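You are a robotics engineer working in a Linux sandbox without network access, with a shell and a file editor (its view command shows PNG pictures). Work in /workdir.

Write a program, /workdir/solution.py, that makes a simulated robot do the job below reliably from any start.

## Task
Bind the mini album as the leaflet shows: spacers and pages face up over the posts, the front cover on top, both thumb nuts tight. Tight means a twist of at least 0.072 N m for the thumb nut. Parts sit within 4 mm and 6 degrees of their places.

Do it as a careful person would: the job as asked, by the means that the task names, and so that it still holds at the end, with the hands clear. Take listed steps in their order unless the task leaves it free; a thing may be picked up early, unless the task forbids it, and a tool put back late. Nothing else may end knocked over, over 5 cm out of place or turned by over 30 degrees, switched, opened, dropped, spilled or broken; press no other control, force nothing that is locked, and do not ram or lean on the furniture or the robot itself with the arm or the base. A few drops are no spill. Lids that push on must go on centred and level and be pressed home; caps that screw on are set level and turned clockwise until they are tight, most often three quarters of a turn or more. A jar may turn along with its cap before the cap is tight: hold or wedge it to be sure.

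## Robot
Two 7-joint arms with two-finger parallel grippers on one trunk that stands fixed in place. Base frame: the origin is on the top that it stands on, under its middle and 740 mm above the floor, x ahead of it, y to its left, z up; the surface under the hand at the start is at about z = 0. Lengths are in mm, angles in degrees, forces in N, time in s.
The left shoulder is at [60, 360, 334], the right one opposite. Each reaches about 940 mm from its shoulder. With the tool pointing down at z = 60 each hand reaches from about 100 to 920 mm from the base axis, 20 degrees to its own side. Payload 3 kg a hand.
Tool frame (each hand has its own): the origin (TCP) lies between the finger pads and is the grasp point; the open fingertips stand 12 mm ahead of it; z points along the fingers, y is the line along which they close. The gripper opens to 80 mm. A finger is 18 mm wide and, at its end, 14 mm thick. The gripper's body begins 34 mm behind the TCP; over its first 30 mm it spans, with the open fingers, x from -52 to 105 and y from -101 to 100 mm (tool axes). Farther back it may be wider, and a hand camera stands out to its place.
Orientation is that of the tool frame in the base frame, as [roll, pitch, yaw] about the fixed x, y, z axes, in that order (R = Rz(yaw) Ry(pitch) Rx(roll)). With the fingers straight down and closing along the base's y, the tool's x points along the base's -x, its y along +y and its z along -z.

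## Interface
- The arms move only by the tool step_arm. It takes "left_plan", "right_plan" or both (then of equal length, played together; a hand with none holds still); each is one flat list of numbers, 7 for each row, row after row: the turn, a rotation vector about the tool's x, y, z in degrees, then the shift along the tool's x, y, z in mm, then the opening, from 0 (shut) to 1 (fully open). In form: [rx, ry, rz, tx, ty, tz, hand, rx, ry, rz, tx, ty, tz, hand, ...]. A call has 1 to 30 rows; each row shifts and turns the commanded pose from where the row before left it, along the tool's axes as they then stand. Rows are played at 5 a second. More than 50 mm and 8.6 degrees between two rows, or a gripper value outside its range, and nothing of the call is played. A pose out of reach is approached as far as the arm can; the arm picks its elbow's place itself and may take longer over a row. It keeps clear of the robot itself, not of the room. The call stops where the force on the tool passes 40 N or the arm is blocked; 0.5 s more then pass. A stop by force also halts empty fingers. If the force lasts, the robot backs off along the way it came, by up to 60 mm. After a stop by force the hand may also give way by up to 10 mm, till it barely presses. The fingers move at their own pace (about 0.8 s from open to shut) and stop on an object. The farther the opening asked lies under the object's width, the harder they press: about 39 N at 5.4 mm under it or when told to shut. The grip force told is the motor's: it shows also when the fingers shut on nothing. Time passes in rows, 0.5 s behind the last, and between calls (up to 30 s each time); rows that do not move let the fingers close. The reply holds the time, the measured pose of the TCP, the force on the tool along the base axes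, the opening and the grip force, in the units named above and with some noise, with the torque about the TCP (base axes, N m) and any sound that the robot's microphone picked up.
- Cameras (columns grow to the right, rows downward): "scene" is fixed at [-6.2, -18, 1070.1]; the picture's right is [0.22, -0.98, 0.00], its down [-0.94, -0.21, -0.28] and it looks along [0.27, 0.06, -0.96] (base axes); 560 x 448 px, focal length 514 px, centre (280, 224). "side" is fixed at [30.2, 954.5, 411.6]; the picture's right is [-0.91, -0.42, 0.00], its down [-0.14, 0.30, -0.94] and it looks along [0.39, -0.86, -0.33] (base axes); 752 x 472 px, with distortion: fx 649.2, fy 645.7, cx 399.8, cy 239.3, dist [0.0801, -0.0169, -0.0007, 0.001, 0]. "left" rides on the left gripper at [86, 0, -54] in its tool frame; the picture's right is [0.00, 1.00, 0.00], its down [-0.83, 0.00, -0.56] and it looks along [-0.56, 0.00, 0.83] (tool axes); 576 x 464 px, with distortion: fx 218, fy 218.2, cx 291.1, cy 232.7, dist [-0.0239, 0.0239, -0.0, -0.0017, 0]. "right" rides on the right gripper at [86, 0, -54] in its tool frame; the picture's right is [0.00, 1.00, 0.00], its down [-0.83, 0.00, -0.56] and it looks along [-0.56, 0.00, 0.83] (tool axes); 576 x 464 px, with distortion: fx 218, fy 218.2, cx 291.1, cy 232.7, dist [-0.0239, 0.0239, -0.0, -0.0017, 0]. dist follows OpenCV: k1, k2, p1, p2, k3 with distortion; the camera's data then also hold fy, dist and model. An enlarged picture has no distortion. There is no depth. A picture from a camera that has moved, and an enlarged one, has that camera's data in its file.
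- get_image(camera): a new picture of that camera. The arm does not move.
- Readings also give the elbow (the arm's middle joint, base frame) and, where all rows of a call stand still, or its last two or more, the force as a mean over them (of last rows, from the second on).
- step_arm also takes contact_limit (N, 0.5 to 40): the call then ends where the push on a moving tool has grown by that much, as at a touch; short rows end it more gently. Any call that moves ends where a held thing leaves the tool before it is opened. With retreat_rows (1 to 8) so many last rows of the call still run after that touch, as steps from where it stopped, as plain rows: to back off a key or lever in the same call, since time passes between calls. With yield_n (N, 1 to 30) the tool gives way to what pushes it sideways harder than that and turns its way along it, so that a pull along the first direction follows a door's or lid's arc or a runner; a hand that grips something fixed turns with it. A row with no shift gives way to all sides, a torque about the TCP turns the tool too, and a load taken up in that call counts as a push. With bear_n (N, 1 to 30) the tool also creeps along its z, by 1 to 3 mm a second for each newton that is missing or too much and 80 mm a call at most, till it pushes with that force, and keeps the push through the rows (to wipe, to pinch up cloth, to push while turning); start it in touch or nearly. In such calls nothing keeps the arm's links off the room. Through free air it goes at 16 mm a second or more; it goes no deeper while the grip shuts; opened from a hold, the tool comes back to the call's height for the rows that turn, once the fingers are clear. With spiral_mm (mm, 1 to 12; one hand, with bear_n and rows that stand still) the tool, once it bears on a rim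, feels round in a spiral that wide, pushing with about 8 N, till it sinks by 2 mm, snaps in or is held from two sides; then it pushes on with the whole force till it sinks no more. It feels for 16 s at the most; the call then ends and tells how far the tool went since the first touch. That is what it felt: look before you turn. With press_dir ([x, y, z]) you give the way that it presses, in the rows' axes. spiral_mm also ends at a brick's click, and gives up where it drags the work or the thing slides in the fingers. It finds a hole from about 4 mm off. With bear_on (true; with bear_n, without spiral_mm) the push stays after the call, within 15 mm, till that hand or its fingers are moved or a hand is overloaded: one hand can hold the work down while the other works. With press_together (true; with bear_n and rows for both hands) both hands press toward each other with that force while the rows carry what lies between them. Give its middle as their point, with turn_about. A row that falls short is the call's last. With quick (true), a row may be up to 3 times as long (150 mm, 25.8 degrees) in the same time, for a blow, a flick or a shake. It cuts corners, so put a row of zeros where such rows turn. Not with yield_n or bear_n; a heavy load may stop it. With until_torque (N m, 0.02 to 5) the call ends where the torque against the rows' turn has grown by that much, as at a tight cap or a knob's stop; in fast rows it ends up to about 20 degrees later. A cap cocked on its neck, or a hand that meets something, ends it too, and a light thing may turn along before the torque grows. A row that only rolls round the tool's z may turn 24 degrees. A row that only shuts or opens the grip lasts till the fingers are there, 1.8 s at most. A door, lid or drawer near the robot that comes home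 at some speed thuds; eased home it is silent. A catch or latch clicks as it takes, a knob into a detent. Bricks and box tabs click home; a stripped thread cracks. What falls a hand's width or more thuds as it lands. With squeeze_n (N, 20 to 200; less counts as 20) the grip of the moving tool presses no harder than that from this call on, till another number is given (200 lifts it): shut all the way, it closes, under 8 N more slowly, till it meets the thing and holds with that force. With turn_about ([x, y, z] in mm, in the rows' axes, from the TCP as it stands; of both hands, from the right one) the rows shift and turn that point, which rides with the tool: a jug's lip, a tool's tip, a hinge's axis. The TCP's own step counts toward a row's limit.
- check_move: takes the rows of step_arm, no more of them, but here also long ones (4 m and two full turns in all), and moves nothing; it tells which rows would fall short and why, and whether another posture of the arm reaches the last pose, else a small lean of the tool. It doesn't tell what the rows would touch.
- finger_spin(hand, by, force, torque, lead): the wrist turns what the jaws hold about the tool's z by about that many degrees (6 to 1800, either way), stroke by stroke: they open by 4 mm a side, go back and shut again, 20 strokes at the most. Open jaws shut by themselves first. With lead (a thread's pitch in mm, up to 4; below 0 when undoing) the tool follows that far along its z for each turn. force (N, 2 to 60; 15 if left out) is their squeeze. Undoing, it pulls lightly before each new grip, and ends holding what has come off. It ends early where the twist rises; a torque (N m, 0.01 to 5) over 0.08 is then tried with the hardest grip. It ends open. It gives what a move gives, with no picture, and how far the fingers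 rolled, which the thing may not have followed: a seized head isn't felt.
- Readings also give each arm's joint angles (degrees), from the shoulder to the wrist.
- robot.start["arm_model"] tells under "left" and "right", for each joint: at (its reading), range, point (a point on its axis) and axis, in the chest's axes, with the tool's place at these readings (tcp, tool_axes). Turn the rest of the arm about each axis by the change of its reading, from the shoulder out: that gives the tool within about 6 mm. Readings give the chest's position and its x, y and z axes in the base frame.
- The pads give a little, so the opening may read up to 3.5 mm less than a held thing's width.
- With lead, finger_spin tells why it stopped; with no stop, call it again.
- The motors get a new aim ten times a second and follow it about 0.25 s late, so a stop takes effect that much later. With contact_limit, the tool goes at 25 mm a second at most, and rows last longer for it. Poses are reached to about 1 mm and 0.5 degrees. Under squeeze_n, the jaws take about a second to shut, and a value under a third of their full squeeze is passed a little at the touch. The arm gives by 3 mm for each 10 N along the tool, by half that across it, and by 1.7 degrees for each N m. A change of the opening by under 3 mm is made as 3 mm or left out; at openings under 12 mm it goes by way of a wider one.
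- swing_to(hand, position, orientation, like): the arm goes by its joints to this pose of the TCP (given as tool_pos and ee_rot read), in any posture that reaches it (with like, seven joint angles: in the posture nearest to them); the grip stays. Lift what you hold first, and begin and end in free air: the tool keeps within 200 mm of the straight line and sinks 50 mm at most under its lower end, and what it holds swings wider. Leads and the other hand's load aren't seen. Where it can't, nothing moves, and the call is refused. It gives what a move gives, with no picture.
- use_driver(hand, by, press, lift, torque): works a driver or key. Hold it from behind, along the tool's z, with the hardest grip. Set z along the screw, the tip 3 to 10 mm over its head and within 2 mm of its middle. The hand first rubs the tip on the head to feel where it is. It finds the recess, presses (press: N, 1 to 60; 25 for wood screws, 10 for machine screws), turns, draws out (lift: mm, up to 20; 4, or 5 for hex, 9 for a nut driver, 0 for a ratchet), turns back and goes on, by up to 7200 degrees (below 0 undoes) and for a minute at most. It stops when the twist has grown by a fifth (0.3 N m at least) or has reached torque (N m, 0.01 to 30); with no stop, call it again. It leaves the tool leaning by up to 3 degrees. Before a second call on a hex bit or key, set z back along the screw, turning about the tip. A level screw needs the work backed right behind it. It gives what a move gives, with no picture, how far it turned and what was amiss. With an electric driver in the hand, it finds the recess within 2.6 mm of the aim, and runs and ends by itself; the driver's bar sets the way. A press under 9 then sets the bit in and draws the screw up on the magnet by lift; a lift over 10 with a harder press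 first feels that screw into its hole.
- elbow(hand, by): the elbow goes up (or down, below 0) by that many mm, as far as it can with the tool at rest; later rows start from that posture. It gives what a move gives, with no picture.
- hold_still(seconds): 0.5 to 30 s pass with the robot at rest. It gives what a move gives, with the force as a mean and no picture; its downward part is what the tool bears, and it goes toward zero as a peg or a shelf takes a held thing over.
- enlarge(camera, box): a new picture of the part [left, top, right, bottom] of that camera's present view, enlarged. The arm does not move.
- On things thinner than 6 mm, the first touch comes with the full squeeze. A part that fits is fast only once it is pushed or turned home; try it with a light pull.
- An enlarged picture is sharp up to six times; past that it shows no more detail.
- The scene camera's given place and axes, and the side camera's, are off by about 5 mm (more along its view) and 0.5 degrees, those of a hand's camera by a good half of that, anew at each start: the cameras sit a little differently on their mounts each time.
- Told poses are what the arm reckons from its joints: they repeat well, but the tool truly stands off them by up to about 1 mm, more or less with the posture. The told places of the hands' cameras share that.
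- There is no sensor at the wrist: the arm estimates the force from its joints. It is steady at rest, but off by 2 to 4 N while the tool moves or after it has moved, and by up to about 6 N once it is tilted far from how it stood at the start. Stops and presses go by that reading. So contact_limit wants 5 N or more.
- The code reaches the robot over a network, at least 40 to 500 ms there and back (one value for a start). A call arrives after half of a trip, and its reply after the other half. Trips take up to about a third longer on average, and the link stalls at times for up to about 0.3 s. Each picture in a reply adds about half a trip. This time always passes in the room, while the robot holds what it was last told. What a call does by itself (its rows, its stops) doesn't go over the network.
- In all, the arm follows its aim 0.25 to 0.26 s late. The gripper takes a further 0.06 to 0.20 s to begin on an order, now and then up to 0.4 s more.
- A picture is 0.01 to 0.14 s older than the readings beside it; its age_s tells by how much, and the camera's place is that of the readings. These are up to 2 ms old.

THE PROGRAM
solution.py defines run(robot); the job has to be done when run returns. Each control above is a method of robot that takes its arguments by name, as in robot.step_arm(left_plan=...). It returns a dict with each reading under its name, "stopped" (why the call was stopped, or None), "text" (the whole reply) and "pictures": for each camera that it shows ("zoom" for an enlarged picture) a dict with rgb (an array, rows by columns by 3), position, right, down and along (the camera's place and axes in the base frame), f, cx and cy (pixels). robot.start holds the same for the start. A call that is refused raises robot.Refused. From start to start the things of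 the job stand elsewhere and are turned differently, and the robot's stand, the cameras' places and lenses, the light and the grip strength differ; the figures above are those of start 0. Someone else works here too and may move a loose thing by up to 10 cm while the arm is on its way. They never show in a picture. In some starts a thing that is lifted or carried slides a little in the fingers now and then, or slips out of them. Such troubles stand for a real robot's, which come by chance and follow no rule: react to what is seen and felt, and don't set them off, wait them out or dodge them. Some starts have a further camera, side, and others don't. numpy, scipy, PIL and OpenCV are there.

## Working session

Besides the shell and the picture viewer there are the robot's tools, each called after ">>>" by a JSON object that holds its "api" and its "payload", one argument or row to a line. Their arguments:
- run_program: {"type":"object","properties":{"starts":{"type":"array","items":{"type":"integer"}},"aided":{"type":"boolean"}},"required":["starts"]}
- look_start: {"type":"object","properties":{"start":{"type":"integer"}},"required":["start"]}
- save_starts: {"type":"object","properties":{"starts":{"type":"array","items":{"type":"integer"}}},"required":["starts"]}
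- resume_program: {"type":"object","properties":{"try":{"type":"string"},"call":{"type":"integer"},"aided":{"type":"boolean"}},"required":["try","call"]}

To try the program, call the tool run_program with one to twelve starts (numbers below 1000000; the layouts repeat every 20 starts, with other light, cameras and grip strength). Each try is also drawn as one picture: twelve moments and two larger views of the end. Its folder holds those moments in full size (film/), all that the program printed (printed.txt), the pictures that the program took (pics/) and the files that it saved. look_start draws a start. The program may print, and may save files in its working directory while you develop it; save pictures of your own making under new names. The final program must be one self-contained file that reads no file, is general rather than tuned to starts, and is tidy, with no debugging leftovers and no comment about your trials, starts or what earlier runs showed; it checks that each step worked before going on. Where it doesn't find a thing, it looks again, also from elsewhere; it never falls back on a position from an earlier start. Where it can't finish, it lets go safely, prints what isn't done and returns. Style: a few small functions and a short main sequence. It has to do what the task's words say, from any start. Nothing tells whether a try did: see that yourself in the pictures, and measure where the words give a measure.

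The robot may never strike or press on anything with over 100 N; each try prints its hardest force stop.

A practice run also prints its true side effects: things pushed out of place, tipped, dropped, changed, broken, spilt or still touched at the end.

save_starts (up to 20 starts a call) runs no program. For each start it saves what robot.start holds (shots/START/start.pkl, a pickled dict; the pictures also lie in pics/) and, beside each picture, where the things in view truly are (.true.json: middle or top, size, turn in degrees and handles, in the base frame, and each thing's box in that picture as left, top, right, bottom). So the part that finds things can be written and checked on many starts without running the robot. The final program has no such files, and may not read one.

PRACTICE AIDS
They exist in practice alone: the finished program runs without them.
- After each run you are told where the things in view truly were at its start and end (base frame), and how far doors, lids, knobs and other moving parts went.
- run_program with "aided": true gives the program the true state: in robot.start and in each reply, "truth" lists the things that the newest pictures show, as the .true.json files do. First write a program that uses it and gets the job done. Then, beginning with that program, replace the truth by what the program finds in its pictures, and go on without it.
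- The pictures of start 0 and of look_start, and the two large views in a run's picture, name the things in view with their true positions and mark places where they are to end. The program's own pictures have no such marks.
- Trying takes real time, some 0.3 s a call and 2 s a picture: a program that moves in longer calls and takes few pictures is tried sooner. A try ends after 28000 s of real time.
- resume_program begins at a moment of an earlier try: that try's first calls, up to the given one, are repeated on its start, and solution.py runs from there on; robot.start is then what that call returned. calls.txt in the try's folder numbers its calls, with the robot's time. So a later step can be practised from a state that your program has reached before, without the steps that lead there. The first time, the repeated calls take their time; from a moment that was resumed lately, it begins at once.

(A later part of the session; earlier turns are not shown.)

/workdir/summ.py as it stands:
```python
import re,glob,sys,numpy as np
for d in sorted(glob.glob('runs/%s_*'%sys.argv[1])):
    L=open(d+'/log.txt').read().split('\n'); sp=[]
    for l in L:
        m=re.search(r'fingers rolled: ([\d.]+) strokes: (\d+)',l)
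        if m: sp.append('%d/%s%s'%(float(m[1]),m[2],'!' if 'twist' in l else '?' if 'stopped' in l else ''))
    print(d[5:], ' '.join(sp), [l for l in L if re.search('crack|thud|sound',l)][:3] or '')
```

```bash
cd /workdir && cp solution.py good_055.py && python3 summ.py 055
```

```text
055_start10058 1150/7 1005/8! 3/2! 1150/7 1005/8! 2/2! 2/2! 
055_start11060 1150/7 1000/8! 12/2! 1160/7 1016/8! 2/2! 20/2! 
055_start12062 1130/7 1038/8! 12/2! 1140/7 1038/8! 20/2! 2/2! 
055_start13064 1130/7 1038/8! 3/2! 1140/7 1038/8! 12/2! 12/2! 
055_start14069 1130/7 1031/8! 2/2! 1140/7 1054/8! 2/2! 2/2! 
055_start15070 1140/7 1015/8! 2/2! 1150/7 1031/8! 9/2! 12/2! 
055_start16071 1120/7 1021/8! 20/2! 1120/7 1071/8! 20/2! 2/2! 
055_start17072 1160/7 1006/8! 9/2! 1160/7 1006/8! 2/2! 9/2! 
055_start18076 1130/7 1046/8! 9/2! 1140/7 1015/8! 12/2! 2/2! 
055_start19077 1140/7 1028/8! 12/2! 1150/7 1038/8! 2/2! 8/2! 
055_start20079 1130/7 1012/8! 2/2! 1140/7 1016/8! 2/2! 2/2! 
055_start21087 1130/7 1005/8! 28/2! 1130/7 1037/8! 2/2! 2/2! 
```

View /workdir/runs/055_start14069/film.png

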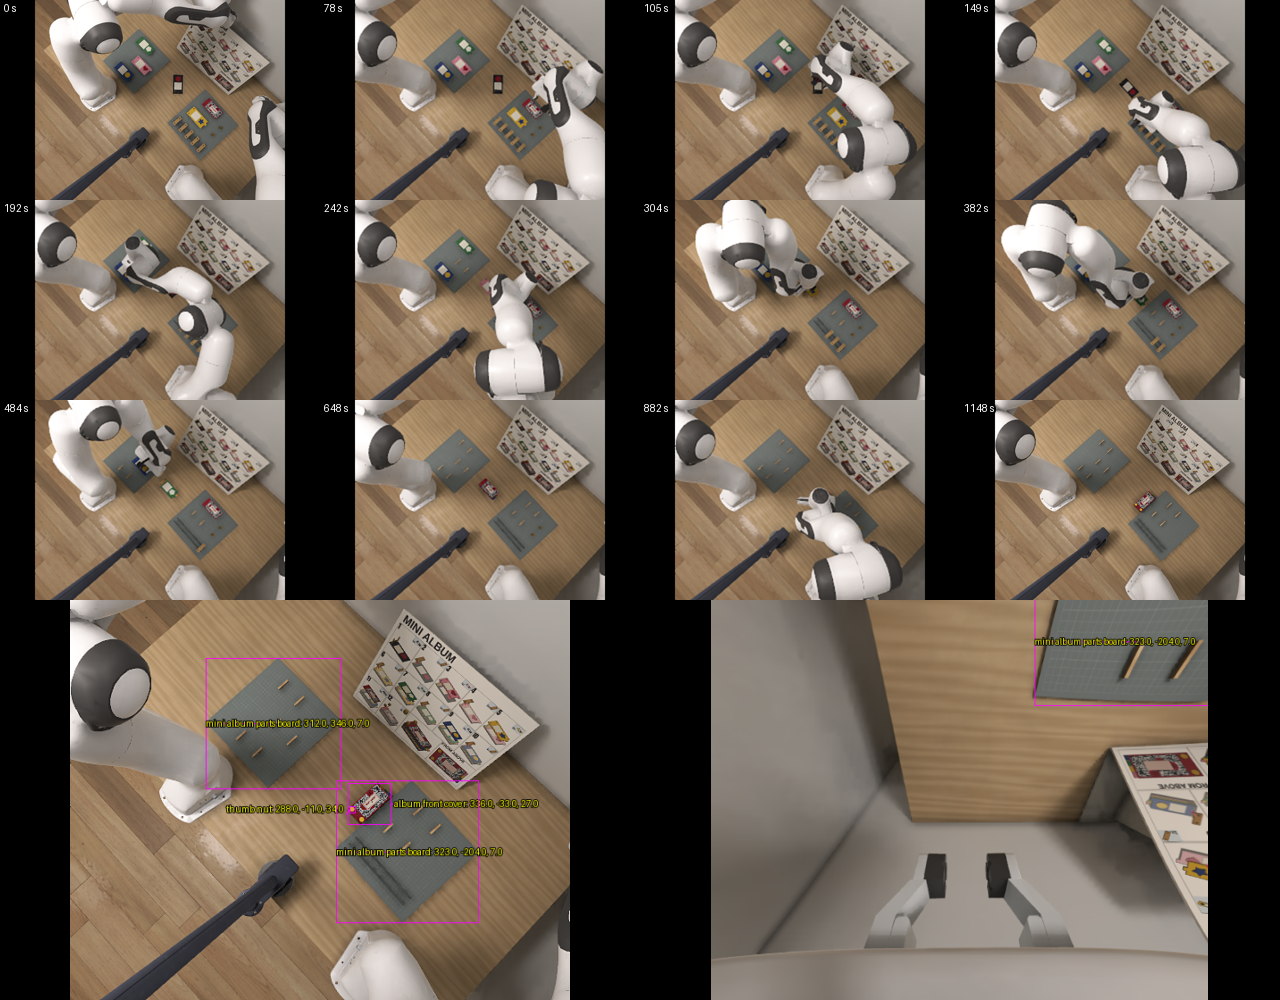

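```bash
cd /workdir && cat build.sh && ./build.sh final && wc -l solution.py && awk 'length>120' solution.py | wc -l && grep -n 'note(\|keep(\|#dev\|truth\|open(' solution.py; python -m pyflakes solution.py 2>/dev/null; python -c "import ast;ast.parse(open('solution.py').read())"
```

```text
#!/bin/bash
# build.sh [main file]  -> dev solution ;  build.sh final -> stripped
cd /workdir
if [ "$1" = final ]; then cat head.py vis.py ctl.py job.py main.py | grep -v '#dev$' > solution.py
else cat head.py vis.py dev.py ctl.py job.py ${1:-main.py} > solution.py; fi
python3 -c "import ast;ast.parse(open('solution.py').read())"
1155 solution.py
0
```

```bash
cd /workdir && sed -n 1,420p solution.py
```

```text
"""Binds the mini album.

The hand cameras find the parts by their colours and measure them by their edges. The album is slid to the free spot
between the boards, each layer is lowered over its posts, and the nuts are screwed down while the album is wedged
against a board's side. Every step is checked; one that went wrong is repeated after a new look.

Lengths are in mm and angles in degrees. Poses are 4 x 4 matrices, in the base frame unless said otherwise.
"""
from collections import Counter, namedtuple

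import cv2
import numpy as np
from scipy.ndimage import gaussian_filter1d
from scipy.optimize import least_squares
from scipy.spatial.transform import Rotation

# ---------------------------------------------------------------- geometry

def frame(position, turn=np.eye(3)):
    T = np.eye(4)
    T[:3, :3], T[:3, 3] = turn, position
    return T


def level(x, y, z, yaw):
    return frame([x, y, z], Rotation.from_euler("z", yaw, degrees=True).as_matrix())


def nudge(v):
    """A shift v[:3] (mm) with a turn v[3:] (rotation vector, degrees)."""
    return frame(v[:3], Rotation.from_rotvec(v[3:], degrees=True).as_matrix())


def apply(T, points):
    return np.asarray(points, float) @ T[:3, :3].T + T[:3, 3]


def raised(T, by):
    return level(0, 0, by, 0) @ T


def yaw_of(T):
    return np.degrees(np.arctan2(T[1, 0], T[0, 0]))


def tilt_of(T):
    return np.degrees(np.arccos(np.clip(T[2, 2], -1, 1)))


def wrap(angle):
    return (angle + 180) % 360 - 180


def apart(A, B):
    return float(np.hypot(*(A[:2, 3] - B[:2, 3])))


def crossing(a, b, c, d):
    """The point of the line through a and b that is nearest to the line through c and d."""
    return a + (b - a) * np.linalg.lstsq(np.column_stack([b - a, c - d]), c - a, rcond=None)[0][0]


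# ---------------------------------------------------------------- the parts
# A part's frame lies in the middle of its upper face, x pointing from the holes to the free end.

HALF_LENGTH, HALF_WIDTH, SPINE, HOLE_Y, HOLE_R = 58.0, 29.0, -49.0, 20.0, 3.3
ORNAMENT_X, ORNAMENT_R, NUT_R, NUT_HEIGHT = 33.0, 16.0, 7.1, 12.0
POST_TOP, POST_TIP = 37.0, ((34.5, 2.5), (37.0, 1.5))  # the tip as (height, radius)
WHOLE = (-99, 99)
LIFTS = (0, -12, 12, 24)  # how far over its usual height a stray part may lie
SMOOTH, ROUGH = 0.25, 0.55  # the most grain that the cap of a nut shows in the open, and with things mirrored in it
THICKNESS = dict(back=3, front=3, spacer=3, pink=2, yellow=2, green=2, blue=2, nut=NUT_HEIGHT)

# log(R/G), log(B/G), log brightness, each with its tolerance
COLOURS = dict(
    white=((0.03, -0.04, 5.35), (0.2, 0.22, 0.55)), black=((0.0, 0.05, 3.7), (0.25, 0.3, 0.55)),
    pink=((0.42, 0.14, 5.1), (0.18, 0.22, 0.6)), yellow=((0.18, -1.2, 4.85), (0.2, 0.4, 0.6)),
    green=((-0.55, -0.42, 4.4), (0.25, 0.27, 0.7)), blue=((-0.42, 0.65, 4.3), (0.27, 0.35, 0.7)),
    red=((1.3, 0.28, 4.2), (0.45, 0.3, 0.7)), tan=((0.22, -0.45, 4.95), (0.15, 0.25, 0.6)),
    brass=((0.26, -1.15, 4.3), (0.22, 0.42, 0.7)), gleam=((0.15, -0.9, 5.15), (0.12, 0.25, 0.3)),
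    glare=((0.04, -0.45, 5.48), (0.12, 0.35, 0.2)))


def box(x0, x1, y0, y1):
    return lambda x, y: (x >= x0) & (x <= x1) & (y >= y0) & (y <= y1)


def ring(cx, cy, r0, r1):
    return lambda x, y: abs(np.hypot(x - cx, y - cy) - (r0 + r1) / 2) <= (r1 - r0) / 2


def page_patches(body, ornament):
    return [(body, box(-39, -35, -26, 26)), (body, box(52, 56, -26, 26)),
            (body, box(-38, 56, 23.5, 27.5)), (body, box(-38, 56, -27.5, -23.5)),
            (body, lambda x, y: ring(ORNAMENT_X, 0, 18.5, 22)(x, y) & (abs(y) < 20)),
            ("white", box(-31, 9, -20, 20)), (ornament, ring(ORNAMENT_X, 0, -1, 8))]


# What each part looks like from above: (appearance, patch of its face).
PATCHES = dict(
    back=page_patches("black", "red"), pink=page_patches("pink", "red"), yellow=page_patches("yellow", "blue"),
    green=page_patches("green", "white"), blue=page_patches("blue", "yellow"),
    front=[("red", box(-45, -40, -27, 27)), ("red", box(-56, -45, -14, 14)), ("white", box(-13, 30, -9, 9)),
           ("edge", lambda x, y: (abs(x - 8) < 44) & (abs(abs(y) - 20) < 6)), ("edge", box(37, 54, -25, 25)),
           ("edge", box(-37, -30, -25, 25))],
    spacer=[("tan", box(-7, 7, -27, 27)), ("plain", box(-6, 6, -14, 14)), ("edge", box(-10, -8, -26, 26)),
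            ("edge", box(8, 10, -26, 26)), ("edge", lambda x, y: (abs(x) < 7) & (abs(abs(y) - 29) < 1.1)),
            ("edge", lambda x, y: ring(0, HOLE_Y, 2, 4)(x, abs(y)))],
    nut=[(name, ring(far * np.cos(a), far * np.sin(a), -1, size))
         for name, far, size in (("metal", 3.5, 3), ("other", 16, 5)) for a in np.arange(6) * np.pi / 3])

PRINT, RIM, FOOT = 0, 1, 2


def line_edge(a, b, kind, z=0.0, gap=1.5):
    """Rows of point, outward normal and kind along an edge that runs anticlockwise round its face."""
    a, b = np.array(a, float), np.array(b, float)
    length = np.linalg.norm(b - a)
    d = (b - a) / length
    return [[*(a + d * s), z, d[1], -d[0], 0, kind] for s in np.linspace(gap, length - gap, int(length / 2))]


def box_edges(x0, x1, y, kind, z=0.0):
    corners = [(x0, -y), (x1, -y), (x1, y), (x0, y)]
    return [e for i in range(4) for e in line_edge(corners[i - 1], corners[i], kind, z)]


def round_edge(cx, cy, r, kind, z=0.0, count=24, sign=1):
    return [[cx + r * np.cos(a), cy + r * np.sin(a), z, sign * np.cos(a), sign * np.sin(a), 0, kind]
            for a in np.arange(count) * 2 * np.pi / count]


def part_edges(kind):
    """The edges of a part: the rims of its walls that face away, the feet of those that are seen, and its print."""
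    if kind == "nut":
        cap, foot = round_edge(0, 0, NUT_R, PRINT, -0.35, 60), round_edge(0, 0, NUT_R + 0.2, FOOT, -NUT_HEIGHT, 30)
        return np.array(cap + foot)
    half, spine = (9, 0) if kind == "spacer" else (HALF_LENGTH, SPINE)
    edges = []
    for wall, z in ((RIM, 0), (FOOT, -THICKNESS[kind])):
        edges += box_edges(-half, half, HALF_WIDTH, wall, z)
        for y in (-HOLE_Y, HOLE_Y) if kind != "back" else ():
            edges += round_edge(spine, y, HOLE_R, wall, z, sign=-1)
    if kind == "front":
        edges += box_edges(-37.1, 55.1, 26.15, PRINT, 0.1)
    elif kind != "spacer":
        edges += box_edges(-33.25, 11.12, 22.17, PRINT, 0.1)
    return np.array(edges)


EDGES = {kind: part_edges(kind) for kind in THICKNESS}


# ---------------------------------------------------------------- seeing

class View:
    """A picture with the pose of its camera; `fix` corrects that pose in the camera's own axes."""

    def __init__(self, picture, fix=np.eye(4)):
        self.picture = picture
        self.told = frame(picture["position"], np.column_stack([picture[k] for k in ("right", "down", "along")]))
        self.pose = self.told @ fix
        self.eye = self.pose[:3, 3]
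        self.rgb = cv2.GaussianBlur(picture["rgb"].astype(np.float32) + 8, (0, 0), 0.9)

    def project(self, points, pose=None):
        pose = self.pose if pose is None else pose
        p, c = (points - pose[:3, 3]) @ pose[:3, :3], self.picture
        x, y = np.moveaxis(p[..., :2] / np.maximum(p[..., 2:], 1), -1, 0)
        k1, k2, p1, p2, k3 = c.get("dist", [0] * 5)
        r = np.minimum(x * x + y * y, 4)
        g = 1 + r * (k1 + r * (k2 + r * k3))
        x, y = x * g + 2 * p1 * x * y + p2 * (r + 2 * x * x), y * g + p1 * (r + 2 * y * y) + 2 * p2 * x * y
        return np.stack([c["cx"] + c["f"] * x - 0.5, c["cy"] + c.get("fy", c["f"]) * y - 0.5], -1)

    def hide(self, corners):
        """Blanks out what a convex body covers."""
        outline = cv2.convexHull(self.project(corners).astype(np.int32))
        self.rgb[cv2.fillConvexPoly(np.zeros(self.rgb.shape[:2], np.uint8), outline, 1) > 0] = np.nan

    def sample(self, points):
        """The colours at a grid of points, NaN where the picture does not show them."""
        px = self.project(points).astype(np.float32)
        return cv2.remap(self.rgb, px[..., 0], px[..., 1], cv2.INTER_CUBIC, borderValue=(np.nan,) * 3)


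def likeness(log, colour):
    mean, spread = COLOURS[colour]
    tone = np.stack([log[..., 0] - log[..., 1], log[..., 2] - log[..., 1], log.mean(-1)], -1)
    return 1 / (1 + (((tone - mean) / spread) ** 2).sum(-1) ** 2 / 4)


def appearance(log, name):
    """How much each point of a picture (the logarithm of its colours) has some look, from 0 to 1."""
    if name in ("metal", "other"):
        share = np.max([likeness(log, colour) for colour in ("brass", "gleam", "glare")], axis=0)
    elif name in ("edge", "plain"):
        share = np.clip(np.sqrt(sum((g ** 2).sum(-1) for g in np.gradient(log, axis=(0, 1)))) / 0.12 - 0.25, 0, 1)
    else:
        share = likeness(log, name)
    share = np.nan_to_num(share, nan=0.3).astype(np.float32)
    return 1 - share if name in ("other", "plain") else share


def spot(view, kind, around, radius, turns=180, cell=1.0, count=1, span=WHOLE):
    """The likeliest poses of a part in the plane of `around`, within a radius and so many degrees of it.
    `span` is the stretch of the part's length that is in view."""
    half = int((dict(nut=23, spacer=32).get(kind, 65)) / cell)
    n = int(radius / cell) + half
    x, y = np.meshgrid(*[np.arange(-n, n + 1) * cell] * 2)
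    log = np.log(view.sample(apply(around, np.stack([x, y, 0 * x], -1))).clip(1))
    maps = {name: appearance(log, name) for name, _ in PATCHES[kind]}
    kx, ky = (g[n - half:n + half + 1, n - half:n + half + 1] for g in (x, y))
    patches = [(name, patch) for name, patch in PATCHES[kind] if (patch(kx, ky) & (kx < span[1])).any()]
    turns = min(turns, dict(nut=0, spacer=90).get(kind, 180))
    best, best_turn = np.zeros_like(x), np.zeros_like(x)
    for turn in np.arange(-(turns // 4), turns // 4 + 1) * 4.0:
        c, s = np.cos(np.radians(turn)), np.sin(np.radians(turn))
        score = np.ones_like(x)
        for name, patch in patches:
            mask = (patch(c * kx + s * ky, c * ky - s * kx) & (c * kx + s * ky < span[1])).astype(np.float32)
            score *= cv2.filter2D(maps[name], -1, mask / mask.sum()).clip(1e-3)
        best_turn[score > best] = turn
        best = np.maximum(best, score)
    best = best ** (1 / len(patches)) * (np.hypot(x, y) <= radius)
    found = []
    for _ in range(count):
        i = np.unravel_index(best.argmax(), best.shape)
        found.append((float(best[i]), around @ level(x[i], y[i], 0, best_turn[i])))
        best[np.hypot(x - x[i], y - y[i]) < 0.6 * half * cell] = 0
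    return found


def trace(view, pose, edges, reach, red):
    """Finds the visible model edges in the picture: their points, image normals (mm per pixel) and sightings.
    Of a `red` part only the steps from its own colour to any other count."""
    points, normals = apply(pose, edges[:, :3]), edges[:, 3:6] @ pose[:3, :3].T
    sight = view.eye - points
    facing = (sight * normals).sum(1) / np.linalg.norm(sight, axis=1)
    shown = np.choose(edges[:, 6].astype(int), [True, facing < 0.08, facing > 0.08])
    edges, points, normals = edges[shown], points[shown], normals[shown]
    steps = np.linspace(-reach, reach, 41)
    colours = view.sample(points[:, None] + steps[:, None] * normals[:, None])
    slope = np.linalg.norm(np.gradient(colours, steps, axis=1), axis=-1) / colours.mean((1, 2))[:, None]
    if red:
        redness = (colours[..., 0] - colours[..., 1]) / 80
        slope = np.gradient(redness, steps, axis=1) * np.where(edges[:, 6:] == PRINT, 1, -1)
    slope = gaussian_filter1d(np.nan_to_num(slope), 1.5, axis=1).clip(0)
    peaks = (slope[:, 1:-1] >= slope[:, :-2]) & (slope[:, 1:-1] >= slope[:, 2:])
    i = (peaks * (slope * np.exp(-0.5 * (steps / reach) ** 2))[:, 1:-1]).argmax(1) + 1
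    a, b, c = (slope[np.arange(len(i)), i + k] for k in (-1, 0, 1))
    offset = steps[i] + np.clip((c - a) / (2 * np.maximum(2 * b - a - c, 1e-6)), -1, 1) * reach / 20
    at = view.project(points)
    along = view.project(points + np.cross(pose[:3, 2], normals)) - at
    across = along[:, ::-1] * [1, -1]
    across /= ((view.project(points + normals) - at) * across).sum(1, keepdims=True)
    strength = np.clip(b / 0.25, 0, 1) * (b >= a) * (b >= c)
    inside = np.isfinite(colours).all((1, 2))
    return edges[inside, :3], across[inside], view.project(points + offset[:, None] * normals)[inside], strength[inside]


def fit(view, pose, edges, freedom, reaches, red=False):
    """Refines a pose on the picture's edges; `freedom` is its doubt along and about its axes.
    Returns the pose and the share of the edges that agree with it."""
    v, agree = np.zeros(6), 0.0
    for reach in reaches:
        points, across, seen, strength = trace(view, pose @ nudge(v), edges, reach, red)
        if len(points) < 0.25 * len(edges):
            return pose, 0.0

        def misses(u):
            return ((view.project(apply(pose @ nudge(u), points)) - seen) * across).sum(1)

        slopes = np.column_stack([(misses(v + 0.01 * e) - misses(v)) / 0.01 for e in np.eye(6)])
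        prior = np.diag((0.3 * reach ** 2 / np.array(freedom)) ** 2)
        for scale in reach * np.array([0.8, 0.4, 0.25, 0.2]):
            miss = misses(v)
            weighted = slopes.T * strength / (1 + (miss / scale) ** 2) ** 2
            v = v - np.linalg.solve(weighted @ slopes + prior, weighted @ miss + prior @ v)
        agree = float(np.mean((abs(misses(v)) < 0.35 * max(1, reach)) * (strength > 0.4)))
    return pose @ nudge(v), agree


def camera_fix(sightings, height):
    """The correction of a hand camera's pose that makes its views of one level part agree, and the misfit (mm)."""
    corners = [[x, y, 0] for x in (-HALF_LENGTH, HALF_LENGTH) for y in (-HALF_WIDTH, HALF_WIDTH)]
    first = sightings[0][1]

    def misses(v):
        points = apply(level(v[6], v[7], height + v[9], v[8]), corners)
        out = [(view.project(points, view.told @ nudge(v[:6])) - view.project(apply(pose, corners))).ravel()
               * np.linalg.norm(pose[:3, 3] - view.eye) / view.picture["f"] for view, pose in sightings]
        return np.concatenate(out + [v[:3] * 0.05, v[3:6] * 0.5, [v[9] * 0.3]])

    result = least_squares(misses, np.r_[np.zeros(6), first[:2, 3], yaw_of(first), 0])
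    return nudge(result.x[:6]), float(np.abs(result.fun[:-7]).max())


def post_edges(view, spine, posts, bare_from):
    """The flat tips and the outlines of posts as this view has them; `spine` lies on the table between the posts."""
    eye, edges = apply(np.linalg.inv(spine), view.eye), []
    for y in posts:
        edges += round_edge(0, y, POST_TIP[1][1], PRINT, POST_TOP, 20)
        sight = eye - [0, y, POST_TOP]
        for a in np.arctan2(-sight[1], -sight[0]) + np.linspace(-0.5, 0.5, 13) * np.pi:
            n = np.array([np.cos(a), np.sin(a), 0])
            (z, r), (tip_z, tip_r) = POST_TIP
            if r - tip_r > (z - tip_z) * (n @ sight) / sight[2]:
                shaft = np.linspace(max(bare_from + 2, 27), z - 1, 4) if abs(n @ sight) < 1e-6 else []
                edges += [[*([0, y, h] + r * n), *n, PRINT] for h in (z, *shaft)]
    return np.array(edges)


def find_posts(view, spine, posts, bare_from, rise):
    """Refines `spine` on the posts themselves; returns it and the share of their edges that agree."""
    edges = post_edges(view, spine, posts, bare_from)
    shifts = np.array([(x, y, 0) for x in np.arange(-8, 9) / 4 for y in np.arange(-8, 9) / 4])
    inner, outer = (np.log(view.sample(apply(spine, edges[:, :3] + shifts[:, None] + d * edges[:, 3:6])).clip(1))
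                    for d in (-0.25, 0.25))
    contrast = np.nan_to_num(np.sqrt(np.linalg.norm(inner - outer, axis=-1)))
    best = shifts[contrast.mean(1).argmax()]
    return fit(view, spine @ frame(best), edges, [1, 1, rise, 0.01, 0.01, 2], (0.8, 0.6, 0.5))


def grain(view, pose):
    """How rough a nut looks round a place, from 0 to 1, and the heading of its lines."""
    x, y = np.meshgrid(*[np.arange(-12, 13) / 2.5] * 2)
    light = np.log(view.sample(pose[:3, 3] + np.stack([x, y, 0 * x], -1)).mean(-1).clip(1))
    dy, dx = np.nan_to_num(np.gradient(light, 0.4))
    slopes = (dx + 1j * dy)[np.hypot(x, y) < 4.7] ** 2
    slopes /= abs(slopes) + 0.15 ** 2
    return abs(slopes).mean(), np.degrees(np.angle(slopes.sum())) / 2 + 90


def find_board(view, around):
    """The side of a grey board that runs about along x and has the wooden table at its +y, or None."""
    x, y = np.meshgrid(np.arange(-70, 71, 4.0), np.arange(-110, 111.0))
    best = (0.08, None)
    for turn in range(-30, 31):
        turned = around @ level(0, 0, 0, turn)
        log = np.log(view.sample(apply(turned, np.stack([x, y, 0 * x], -1))).clip(1))
        step = 6 * gaussian_filter1d(np.nan_to_num(log[..., 0] - log[..., 2], nan=0.2), 2.5, axis=0, order=1)
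        step = np.quantile(step, 0.2, axis=1)
        if step.max() > best[0]:
            best = step.max(), turned @ level(0, y[step.argmax(), 0], 0, 0)
    return best[1]


def locate(view, kind, around, radius, turns=16, lifts=(0,), span=WHOLE, leans=((0, 0),), rise=10):
    """The pose of a part near `around` (or so many mm above it), or None. It is taken to be as level as `around`
    unless one of the `leans` fits the picture better; `rise` is the doubt about its height."""
    edges, best = EDGES[kind][(EDGES[kind][:, 0] > span[0]) & (EDGES[kind][:, 0] < span[1])], (0.0, None)
    turn, reaches, likely = (0.01, (3, 2.5, 2, 2), 0.65) if kind == "nut" else (10, (4, 3, 2.5, 2, 1.5, 1, 1), 0.45)
    starts = [(level(x, y, 0, 0), 0.01) for x, y in ((0, 0), (-4, 0), (4, 0), (0, -4), (0, 4))]
    starts += [(nudge([0, 0, 0, *lean, 0]), 8) for lean in leans]

    def looks_right(pose, agree):
        colour = spot(view, kind, pose, 2, 0, span=span)[0][0]
        if kind != "nut":
            return colour > likely
        return colour > (0.45 if agree > 0.85 else likely) and grain(view, pose)[0] < ROUGH

    for lift in (None, *lifts):
        score, guess = 1, around
        if lift is not None:
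            score, guess = spot(view, kind, raised(around, lift), radius, turns, span=span)[0]
        for start, tilt in starts if score > likely else ():
            pose, agree = fit(view, guess @ start, edges, [10, 10, rise, tilt, tilt, turn], reaches, kind == "front")
            if agree - 0.005 * tilt > best[0] and looks_right(pose, agree):
                best = agree - 0.005 * tilt, pose
        if best[0] > 0.8:
            break
    return best[1] if best[0] > 0.55 else None


def place_nut(first, second, around):
    """A nut's pose from two views, or None. The frame of one that has fallen over has its z along the nut's lines."""
    def seen_in_both(lift):
        score, middle = spot(first, "nut", raised(around, lift), 35)[0]
        return min(score, spot(second, "nut", middle, 2)[0][0]), middle

    score, middle = max(map(seen_in_both, range(-15, 31, 3)), key=lambda seen: seen[0])
    if score < 0.72:
        return None
    caps = [locate(view, "nut", raised(middle, 4), 6, leans=()) for view in (first, second)]
    if all(cap is not None and grain(view, cap)[0] < SMOOTH for view, cap in zip((first, second), caps)):
        return frame(crossing(first.eye, caps[0][:3, 3], second.eye, caps[1][:3, 3]))
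    return level(*middle[:3, 3], grain(first, middle)[1]) @ nudge([0, 0, 0, 0, 90, 0])


# ---------------------------------------------------------------- moving

TIP = 12.0  # how far the fingertips stand ahead of the tool's origin
SHOULDERS = dict(left=np.array([60, 360, 334]), right=np.array([60, -360, 334]))


class Trouble(Exception):
    """A step did not go as it should."""


class AlbumLost(Trouble):
    """The album is not where it was last seen."""


def tool(position, heading, pitch=0.0):
    """A downward tool pose, its camera toward `heading` and raised by `pitch`."""
    return level(*position, heading) @ nudge([0, 0, 0, 180, 0, 0]) @ nudge([0, 0, 0, 0, pitch, 0])


def heading_of(T):
    return np.degrees(np.arctan2(T[0, 1], -T[1, 1]))


def gripper_blocks(half):
    """The corners of the body, the pads and the knuckles of a gripper that is open by so much to each side."""
    pad = np.array([(x, half + y, z) for x in (-9.5, 9.5) for y in (0, 14) for z in (11.5, -9)])
    knuckle = np.array([(x, half + y, -8) for x in (-10, 10) for y in (4, 16)]
                       + [(x, y, -34) for x in (-13, 13) for y in (15 + 0.4 * half, 35 + 0.75 * half)])
    body = np.array([(x, y, -34) for x in (19, -300) for y in (-200, 200)])
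    return [body, pad, knuckle, pad * [1, -1, 1], knuckle * [1, -1, 1]]
```

```bash
cd /workdir && sed -n 420,800p solution.py
```

```text
    return [body, pad, knuckle, pad * [1, -1, 1], knuckle * [1, -1, 1]]


def near(A, B, distance):
    miss = np.linalg.inv(A) @ B
    return np.linalg.norm(miss[:3, 3]) < distance and np.trace(miss[:3, :3]) > 2.998


class Link:
    """The robot and its newest readings."""

    def __init__(self, robot):
        self.robot, self.state = robot, robot.start

    def call(self, control, **arguments):
        try:
            reply = getattr(self.robot, control)(**arguments)
        except self.robot.Refused as refusal:
            raise Trouble(f"{control} was refused: {refusal}")
        if "left_tool_pos" in reply:
            self.state = reply
        return reply


class Hand:
    def __init__(self, link, name):
        self.link, self.name, self.side = link, name, 1 if name == "left" else -1
        self.aim, self.opening = self.pose, min(1.0, self["width"] / 80)
        self.lens, self.fix = View(link.state["pictures"][name]), np.eye(4)
        self.mount = np.linalg.inv(self.pose) @ self.lens.told
        self.held = None  # the pose, in the tool, of the part that it carries

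    def __getitem__(self, reading):
        return self.link.state[self.name + "_" + reading]

    @property
    def pose(self):
        return frame(self["tool_pos"], Rotation.from_euler("xyz", self["ee_rot"], degrees=True).as_matrix())

    @property
    def grips(self):
        return self["finger_force"] > 5 and self["width"] > 4

    def bearing(self, T):
        x, y, _ = T[:3, 3] - SHOULDERS[self.name]
        return np.degrees(np.arctan2(y, x))

    def wrist_at(self, T):
        """The last joint's angle in a usual posture at this pose."""
        return wrap(self.side * (heading_of(T) - 180 - self.bearing(T)) + 45) - 45

    def cramped(self, T):
        """Whether the wrist comes so near the shoulder at this pose that the elbow has to swing out sideways."""
        way = SHOULDERS[self.name] - apply(T, [0, 0, -207])
        along = way @ T[:3, 2]
        return np.hypot(np.sqrt(way @ way - along ** 2) - 88, along) < 236

    def line(self, start, goal, step, degrees=8):
        """Poses along a straight line, turning the way round that the wrist allows."""
        turn = wrap(heading_of(goal) - heading_of(start))
        if abs(turn) > 20:
            wrist = self["joint angles"][6] + self.side * (turn - wrap(self.bearing(goal) - self.bearing(start)))
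            turn += 360 * self.side * round((self.wrist_at(goal) - wrist) / 360)
        lean = Rotation.from_matrix((level(0, 0, 0, turn) @ start)[:3, :3].T @ goal[:3, :3]).as_rotvec(degrees=True)
        shift = goal[:3, 3] - start[:3, 3]
        count = int(np.ceil(max(1, np.linalg.norm(shift) / step, (abs(turn) + np.linalg.norm(lean)) / degrees)))
        return [frame(start[:3, 3] + s * shift) @ level(0, 0, 0, s * turn) @ frame([0, 0, 0], start[:3, :3])
                @ nudge([0, 0, 0, *(s * lean)]) for s in np.arange(1, count + 1) / count]

    def plan(self, poses):
        rows = [np.linalg.inv(a) @ b for a, b in zip([self.aim] + poses, poses)]
        return {self.name + "_plan": [float(x) for row in rows for x in (
            *Rotation.from_matrix(row[:3, :3]).as_rotvec(degrees=True), *row[:3, 3], self.opening)]}

    def follow(self, poses, **options):
        """Plays the poses; tells whether they ran to their end."""
        for i in range(0, len(poses), 30):
            if self.link.call("step_arm", **self.plan(poses[i:i + 30]), **options)["stopped"]:
                self.aim = self.pose
                return False
            self.aim = poses[i:i + 30][-1]
        return True

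    def must(self, ran):
        if not ran:
            raise Trouble(f"the {self.name} hand was stopped: {self.link.state['stopped']}")

    def move(self, goal, step=40.0, width=None):
        """Moves through free air in a straight line."""
        self.opening = self.opening if width is None else width / 80
        for _ in range(2):
            self.must(self.follow(self.line(self.aim, goal, step) + [goal] * 3))
            if near(goal, self.pose, 4):
                return
            self.aim = self.pose
        raise Trouble(f"the {self.name} hand cannot reach {np.round(goal[:3, 3])}")

    def touch(self, goal, step=2.0, limit=7):
        """Moves gently until it meets something; tells whether it got all the way."""
        return self.follow(self.line(self.aim, goal, step) + [goal], contact_limit=limit)

    def lower(self, goal):
        """Goes gently down to a pose, or to what is in the way."""
        if self.touch(goal, 4) and abs(goal[2, 3] - self.pose[2, 3]) > 0.7:
            self.touch(raised(goal, goal[2, 3] - self.pose[2, 3]))

    def approach(self, goal, point=(0, 0, 0), within=0.35):
        """Comes straight down on a pose, again and again, till the joints' friction leaves a point of the tool true."""
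        offset = np.zeros(3)
        for _ in range(4):
            end = frame(offset) @ goal
            descent = [raised(end, h) for h in (12, 10, 8, 6, 4, 2, 0, 0)]
            self.must(self.follow(self.line(self.aim, descent[0], 20) + descent))
            miss = apply(goal, point) - apply(self.pose, point)
            if np.hypot(*miss[:2]) < within and abs(miss[2]) < 0.7:
                break
            offset = np.clip(offset + 0.7 * miss, -3, 3)

    def feel_in(self):
        """Feels round in a small spiral till what it holds sinks, and eases off; returns the lowest pose."""
        down = [float(x) for x in -self.aim[2, :3]]
        self.follow([self.aim] * 3, bear_n=8, spiral_mm=3, press_dir=down)
        lowest = self.pose
        self.follow([raised(self.aim, 3)] * 4)
        self.aim = self.pose
        return lowest

    def spin(self, torque, lead):
        """Screws down what is between the fingers for a while; tells how far they rolled, and whether it got tight."""
        reply = self.link.call("finger_spin", hand=self.name, by=1800, force=30, torque=torque, lead=lead)
        self.aim, self.opening = self.pose, min(1.0, self["width"] / 80)
        tight = "twist" in (reply["stopped"] or "")
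        self.must(tight or not reply["stopped"])
        return reply["fingers rolled"], tight

    def grip(self, width, squeeze=25):
        self.opening = width / 80
        self.follow([self.aim], squeeze_n=squeeze)

    def release(self):
        self.grip(min(80, self["width"] + 13))
        self.held = None

    def way(self, goal, height):
        """The corners of a path up to a safe height, across and down."""
        return [raised(T, max(0.0, height - T[2, 3])) for T in (self.aim, goal)] + [goal]

    def travel(self, goal, height, width=None):
        """Goes up, across and down; an elbow that has sunk toward the trunk is raised on the way."""
        up, across, down = self.way(goal, height)
        if not near(up, self.aim, 2):
            self.move(up, 20)
        if abs(self["joint angles"][2]) > 27 and apart(up, across) > 150:
            poses = self.line(up, across, 40)
            self.move(poses[len(poses) // 3])
            self.link.call("elbow", hand=self.name, by=200)
            if abs(self["joint angles"][2]) > 45 and not self.reaches(goal, height):
                self.park()
        self.move(across, width=width)
        if not near(down, self.aim, 2):
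            self.move(down, 20)

    def park(self):
        """Goes to rest high over its own side, where it can take up its usual posture again."""
        rest = tool([530, 500, 350], 200) if self.name == "left" else tool([520, -470, 300], 180)
        if near(rest, self.aim, 5):
            return
        self.move(self.way(rest, 100)[0], 20)
        self.move(rest)
        if max(abs(self["joint angles"][2]), abs(self["joint angles"][4])) > 10:
            self.link.call("swing_to", hand=self.name, position=self["tool_pos"], orientation=self["ee_rot"],
                           like=[-21, -5, 0, 130, 0, 50, -10])
            self.aim = self.pose

    def reaches(self, goal, height, spare=6):
        """Whether the hand can travel to a pose, with some room to spare toward its own shoulder."""
        beyond = frame(-spare * level(0, 0, 0, self.bearing(goal))[:3, 0]) @ goal
        corners = [self.aim] + self.way(goal, height) + [beyond]
        poses = [T for a, b in zip(corners, corners[1:]) for T in self.line(a, b, 120, 25)]
        return "every row is in reach" in self.link.call("check_move", **self.plan(poses))["text"]

    def look(self, pose, half, margin=0.0, between_fingers=False):
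        """The hand camera's view, enlarged on a rectangle about a pose, as a rule with the gripper blanked out."""
        corners = [[x * (half[0] + margin), y * (half[1] + margin), 0] for x in (-1, 1) for y in (-1, 1)]
        px = self.lens.project(apply(pose, corners), self.pose @ self.mount @ self.fix)
        size = np.array(self.lens.rgb.shape[1::-1])
        low = np.clip(px.min(0), 0, size - 100)
        window = [int(b) for b in (*low, *np.clip(px.max(0), low + 80, size))]
        view = View(self.link.call("enlarge", camera=self.name, box=window)["pictures"]["zoom"], self.fix)
        for block in () if between_fingers else gripper_blocks(self["width"] / 2):
            view.hide(apply(self.pose, block))
        return view


# ---------------------------------------------------------------- the job

LAYERS = ("spacer", "pink", "spacer", "yellow", "spacer", "green", "spacer", "blue", "spacer", "front")
PARTS = ("back", *LAYERS, "nut", "nut")
POSTS = (HOLE_Y, -HOLE_Y)
RAILS, BOARD = 14.0, 6.0  # heights of what the parts lie on
THREAD_END, NUT_START = 29.3, 33.0  # where a post's thread ends on its shaft, and where a nut first rests on it
PITCH, TWIST = 0.8, 0.105  # the thread's pitch, and the torque to tighten to
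CLEAR = 75.0  # a height at which a hand passes over everything
SLANT = 30  # a page taken at a steeper pitch, or by its free end, has to be laid down and taken anew
ATTEMPTS = 9
SMALL = dict(spacer=(9, HALF_WIDTH), nut=(8, 8), post=(4, 4), rail=(3, 25))
LOOKOUTS = [(x, y) for x in (250, 420) for y in range(-350, 551, 180)]
LEANS = ((0, 0), (0, 18), (0, -18), (18, 0), (-18, 0))

# Where a part is taken, in its own frame; its width there, the play of the open fingers and how deep their tips go.
Grip = namedtuple("Grip", "hand x y heading pitch width play depth")


def half_of(kind):
    return SMALL.get(kind, (HALF_LENGTH, HALF_WIDTH))


def holes_of(kind):
    return np.array([0 if kind in SMALL else SPINE, 0, 0])


def rest_height(kind):
    return dict(back=0, nut=BOARD).get(kind, RAILS) + THICKNESS[kind]


def rails_under(kind, part):
    """Where the rails are on which a part lies at first."""
    rails = [level(0, y, 0, 90) for y in (-13, 13)] if kind == "spacer" else [level(x, 0, 0, 0) for x in (-33, 39)]
    return [level(*part[:2, 3], RAILS, yaw_of(part)) @ T for T in rails if kind != "nut"]


def doubts_for(kind):
    """A nut is too small for one picture to tell its height and tilt."""
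    return dict(leans=(), rise=0.2) if kind == "nut" else {}


def by_leaflet(place, margin=0):
    return place[0, 3] > 470 - margin and -215 < place[1, 3] < 425


def grips_for(kind, part, height):
    """Ways to take a part that goes onto a stack of some height, best first."""
    def facing_base(headings):
        return sorted(headings, key=lambda h: abs(wrap(yaw_of(part) + h - 180)))

    def by_sides(hand, x, heading=180, pitch=0):
        return Grip(hand, x, 0, heading, pitch, 2 * HALF_WIDTH, 18, depth)

    depth = THICKNESS[kind] + np.clip(25 - height, 2.2, 5)
    if kind == "nut":
        headings = facing_base(range(90, 271, 45))
        return [Grip("right", 0, 0, h, pitch, 15, 18, 11) for pitch in (35, 0) for h in headings]
    if kind == "spacer":
        pitches = (35, 42, 0) if abs(part[2, 3] - rest_height(kind)) < 2.5 else (0, 20, 35)
        return [Grip("right", 0, y, h, pitch, 18, 18, depth)
                for h in facing_base((90, -90)) for pitch in pitches for y in (0, 12, -12)]
    hands = ("left", "right") if apart(part, frame(SHOULDERS["left"])) > 235 else ("left",)
    grips = [by_sides(hand, x) for x in (-15, -29, 10) for hand in hands]
    grips += [by_sides(hand, -15, pitch=SLANT) for hand in hands[1:]] + [by_sides(hand, 30) for hand in hands]
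    if kind == "blue":
        heading = facing_base((90, -90))[0]
        grips += [Grip("left", ORNAMENT_X, np.sign(heading) * (33 - pitch) / 6, heading, pitch, 2 * ORNAMENT_R, 8, 3)
                  for pitch in (35, 42)]
    return grips + [by_sides("left", *way) for way in ((-30, 0, 35), (30, 180, 35), (-46, 0, 39), (46, 180, 39))]


class Job:
    def __init__(self, robot):
        self.link = Link(robot)
        self.left, self.right = Hand(self.link, "left"), Hand(self.link, "right")
        self.hand = self.left  # the hand at work
        self.places = {}  # where the loose parts were last seen, the next one first
        self.kind, self.rests = None, []  # the part in work, and where it could be laid down
        self.vacant, self.rails = [], []  # where pages have lain, and all rails that have been laid bare
        self.tried = Counter()  # the grips used on it; one that did not take counts twice
        self.stack, self.nuts = ["back"], 0
        self.snug = set()  # posts whose nuts have come to a stop
        self.album = None  # the pose of the back cover's underside
        self.middle = None  # the free spot between the boards
        self.bench = None  # where the album is to lie for the work in hand

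    @property
    def height(self):
        return sum(THICKNESS[kind] for kind in self.stack)

    def seat(self, kind, underside=None):
        """The pose of the next part on the posts, at rest or with its underside at some height."""
        y, rest = (POSTS[self.nuts], NUT_START) if kind == "nut" else (0, self.height)
        return self.album @ level(SPINE - holes_of(kind)[0], y, (underside or rest) + THICKNESS[kind], 0)

    # ------------------------------------------------------------ hands

    def use(self, name):
        self.hand, other = (self.left, self.right) if name == "left" else (self.right, self.left)
        other.park()
        return self.hand

    def let_go(self):
        """Frees the hand at work, laying down what it carries."""
        hand = self.hand
        if hand.grips and hand.held is not None:
            self.lay_down()
        elif hand.grips:
            hand.release()
        hand.held = None
        hand.move(raised(hand.aim, max(0, 90 - hand.aim[2, 3])), 20)

    def clear_hands(self):
        for step in (self.let_go, self.hand.park):
            try:
                step()
            except Trouble as trouble:
                print(f"While clearing the hands: {trouble}.")

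    def persist(self, step, *arguments):
        """Does a step, and repeats it for as long as it goes wrong."""
        trouble = None
        for _ in range(ATTEMPTS):
            try:
                if trouble:
                    print(f"Trying again: {trouble}.")
                    self.let_go()
                    if isinstance(trouble, AlbumLost):
                        self.find_album()
                return step(*arguments)
            except Trouble as caught:
                trouble = caught
        raise trouble

    # ------------------------------------------------------------ looking

    def overview(self, name, y):
        hand, middle = self.use(name), level(330, y, 0, 0)
        hand.travel(tool([470 if name == "left" else 420, y, 230], 180, 34), 150, width=80)
        return hand.look(middle, (190, 290)), middle

    def hover(self, place, distance):
        """Brings a hand over a place to look at it; far out it stands upright, clear of the leaflet."""
        hand = self.use("left" if place[1, 3] > 200 else "right")
        pitch = np.clip((440 - place[0, 3]) / 2.5, 0, 34)
        hand.travel(tool(place[:3, 3], 180, pitch) @ frame([0, 0, -distance]), 100, width=80)
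        return hand

    def survey(self):
        """Looks down on both boards and notes where the parts lie."""
        for hand in (self.left, self.right):
            hand.move(frame([min(0, 420 - hand.aim[0, 3]), 0, max(0, 280 - hand.aim[2, 3])]) @ hand.aim, width=80)
        found = {}
        for name, y, kinds in (("left", 310, ("pink", "green", "blue", "back")),
                               ("right", -170, ("spacer", "nut", "yellow", "front", "back"))):
            view, middle = self.overview(name, y)
            for kind in kinds:
                seen = spot(view, kind, raised(middle, rest_height(kind)), 300, cell=1.5, count=PARTS.count(kind))
                found[kind] = max(found.get(kind, seen), seen, key=lambda s: s[0][0])
        for kind, seen in found.items():
            sure = [T for score, T in seen if score > (0.6 if kind in SMALL else 0.75)]
            self.places[kind] = sorted(sure, key=lambda T: -T[1, 3])
        for kind, seen in found.items():
            self.places[kind] = self.places[kind] or [self.search(kind, seen[0][1])]
        back = self.places.pop("back")[0]
        self.album = level(*back[:2, 3], 0, yaw_of(back))
        between = (self.places["pink"][0][1, 3] + self.places["yellow"][0][1, 3]) / 2
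        self.bench = self.middle = level(335, between + 10, 0, -90)

    def search(self, kind, start, span=WHOLE):
        """Finds a part that has gone astray: first round a place, then ever farther away."""
        def unknown(place, distance):
            return all(apart(place, other) > distance for other in known)

        known = list(self.places.get(kind, []))
        if kind == "nut" and self.album is not None:
            known += [self.album @ level(SPINE, y, 0, 0) for y in POSTS]
        first = np.clip(start[:2, 3], (220, -380), (420, 520))
        for x, y in [first] + sorted(LOOKOUTS, key=lambda at: np.hypot(*(at - first))):
            place = level(x, y, rest_height(kind), 0)
            view = self.hover(place, 150).look(place, (160, 160))
            for score, guess in spot(view, kind, place, 140, count=6, span=span):
                if score > (0.65 if kind == "nut" else 0.55) and not by_leaflet(guess) and unknown(guess, 3):
                    part = self.examine(kind, guess, span)
                    if part is not None and unknown(part, 6):
                        return part
```

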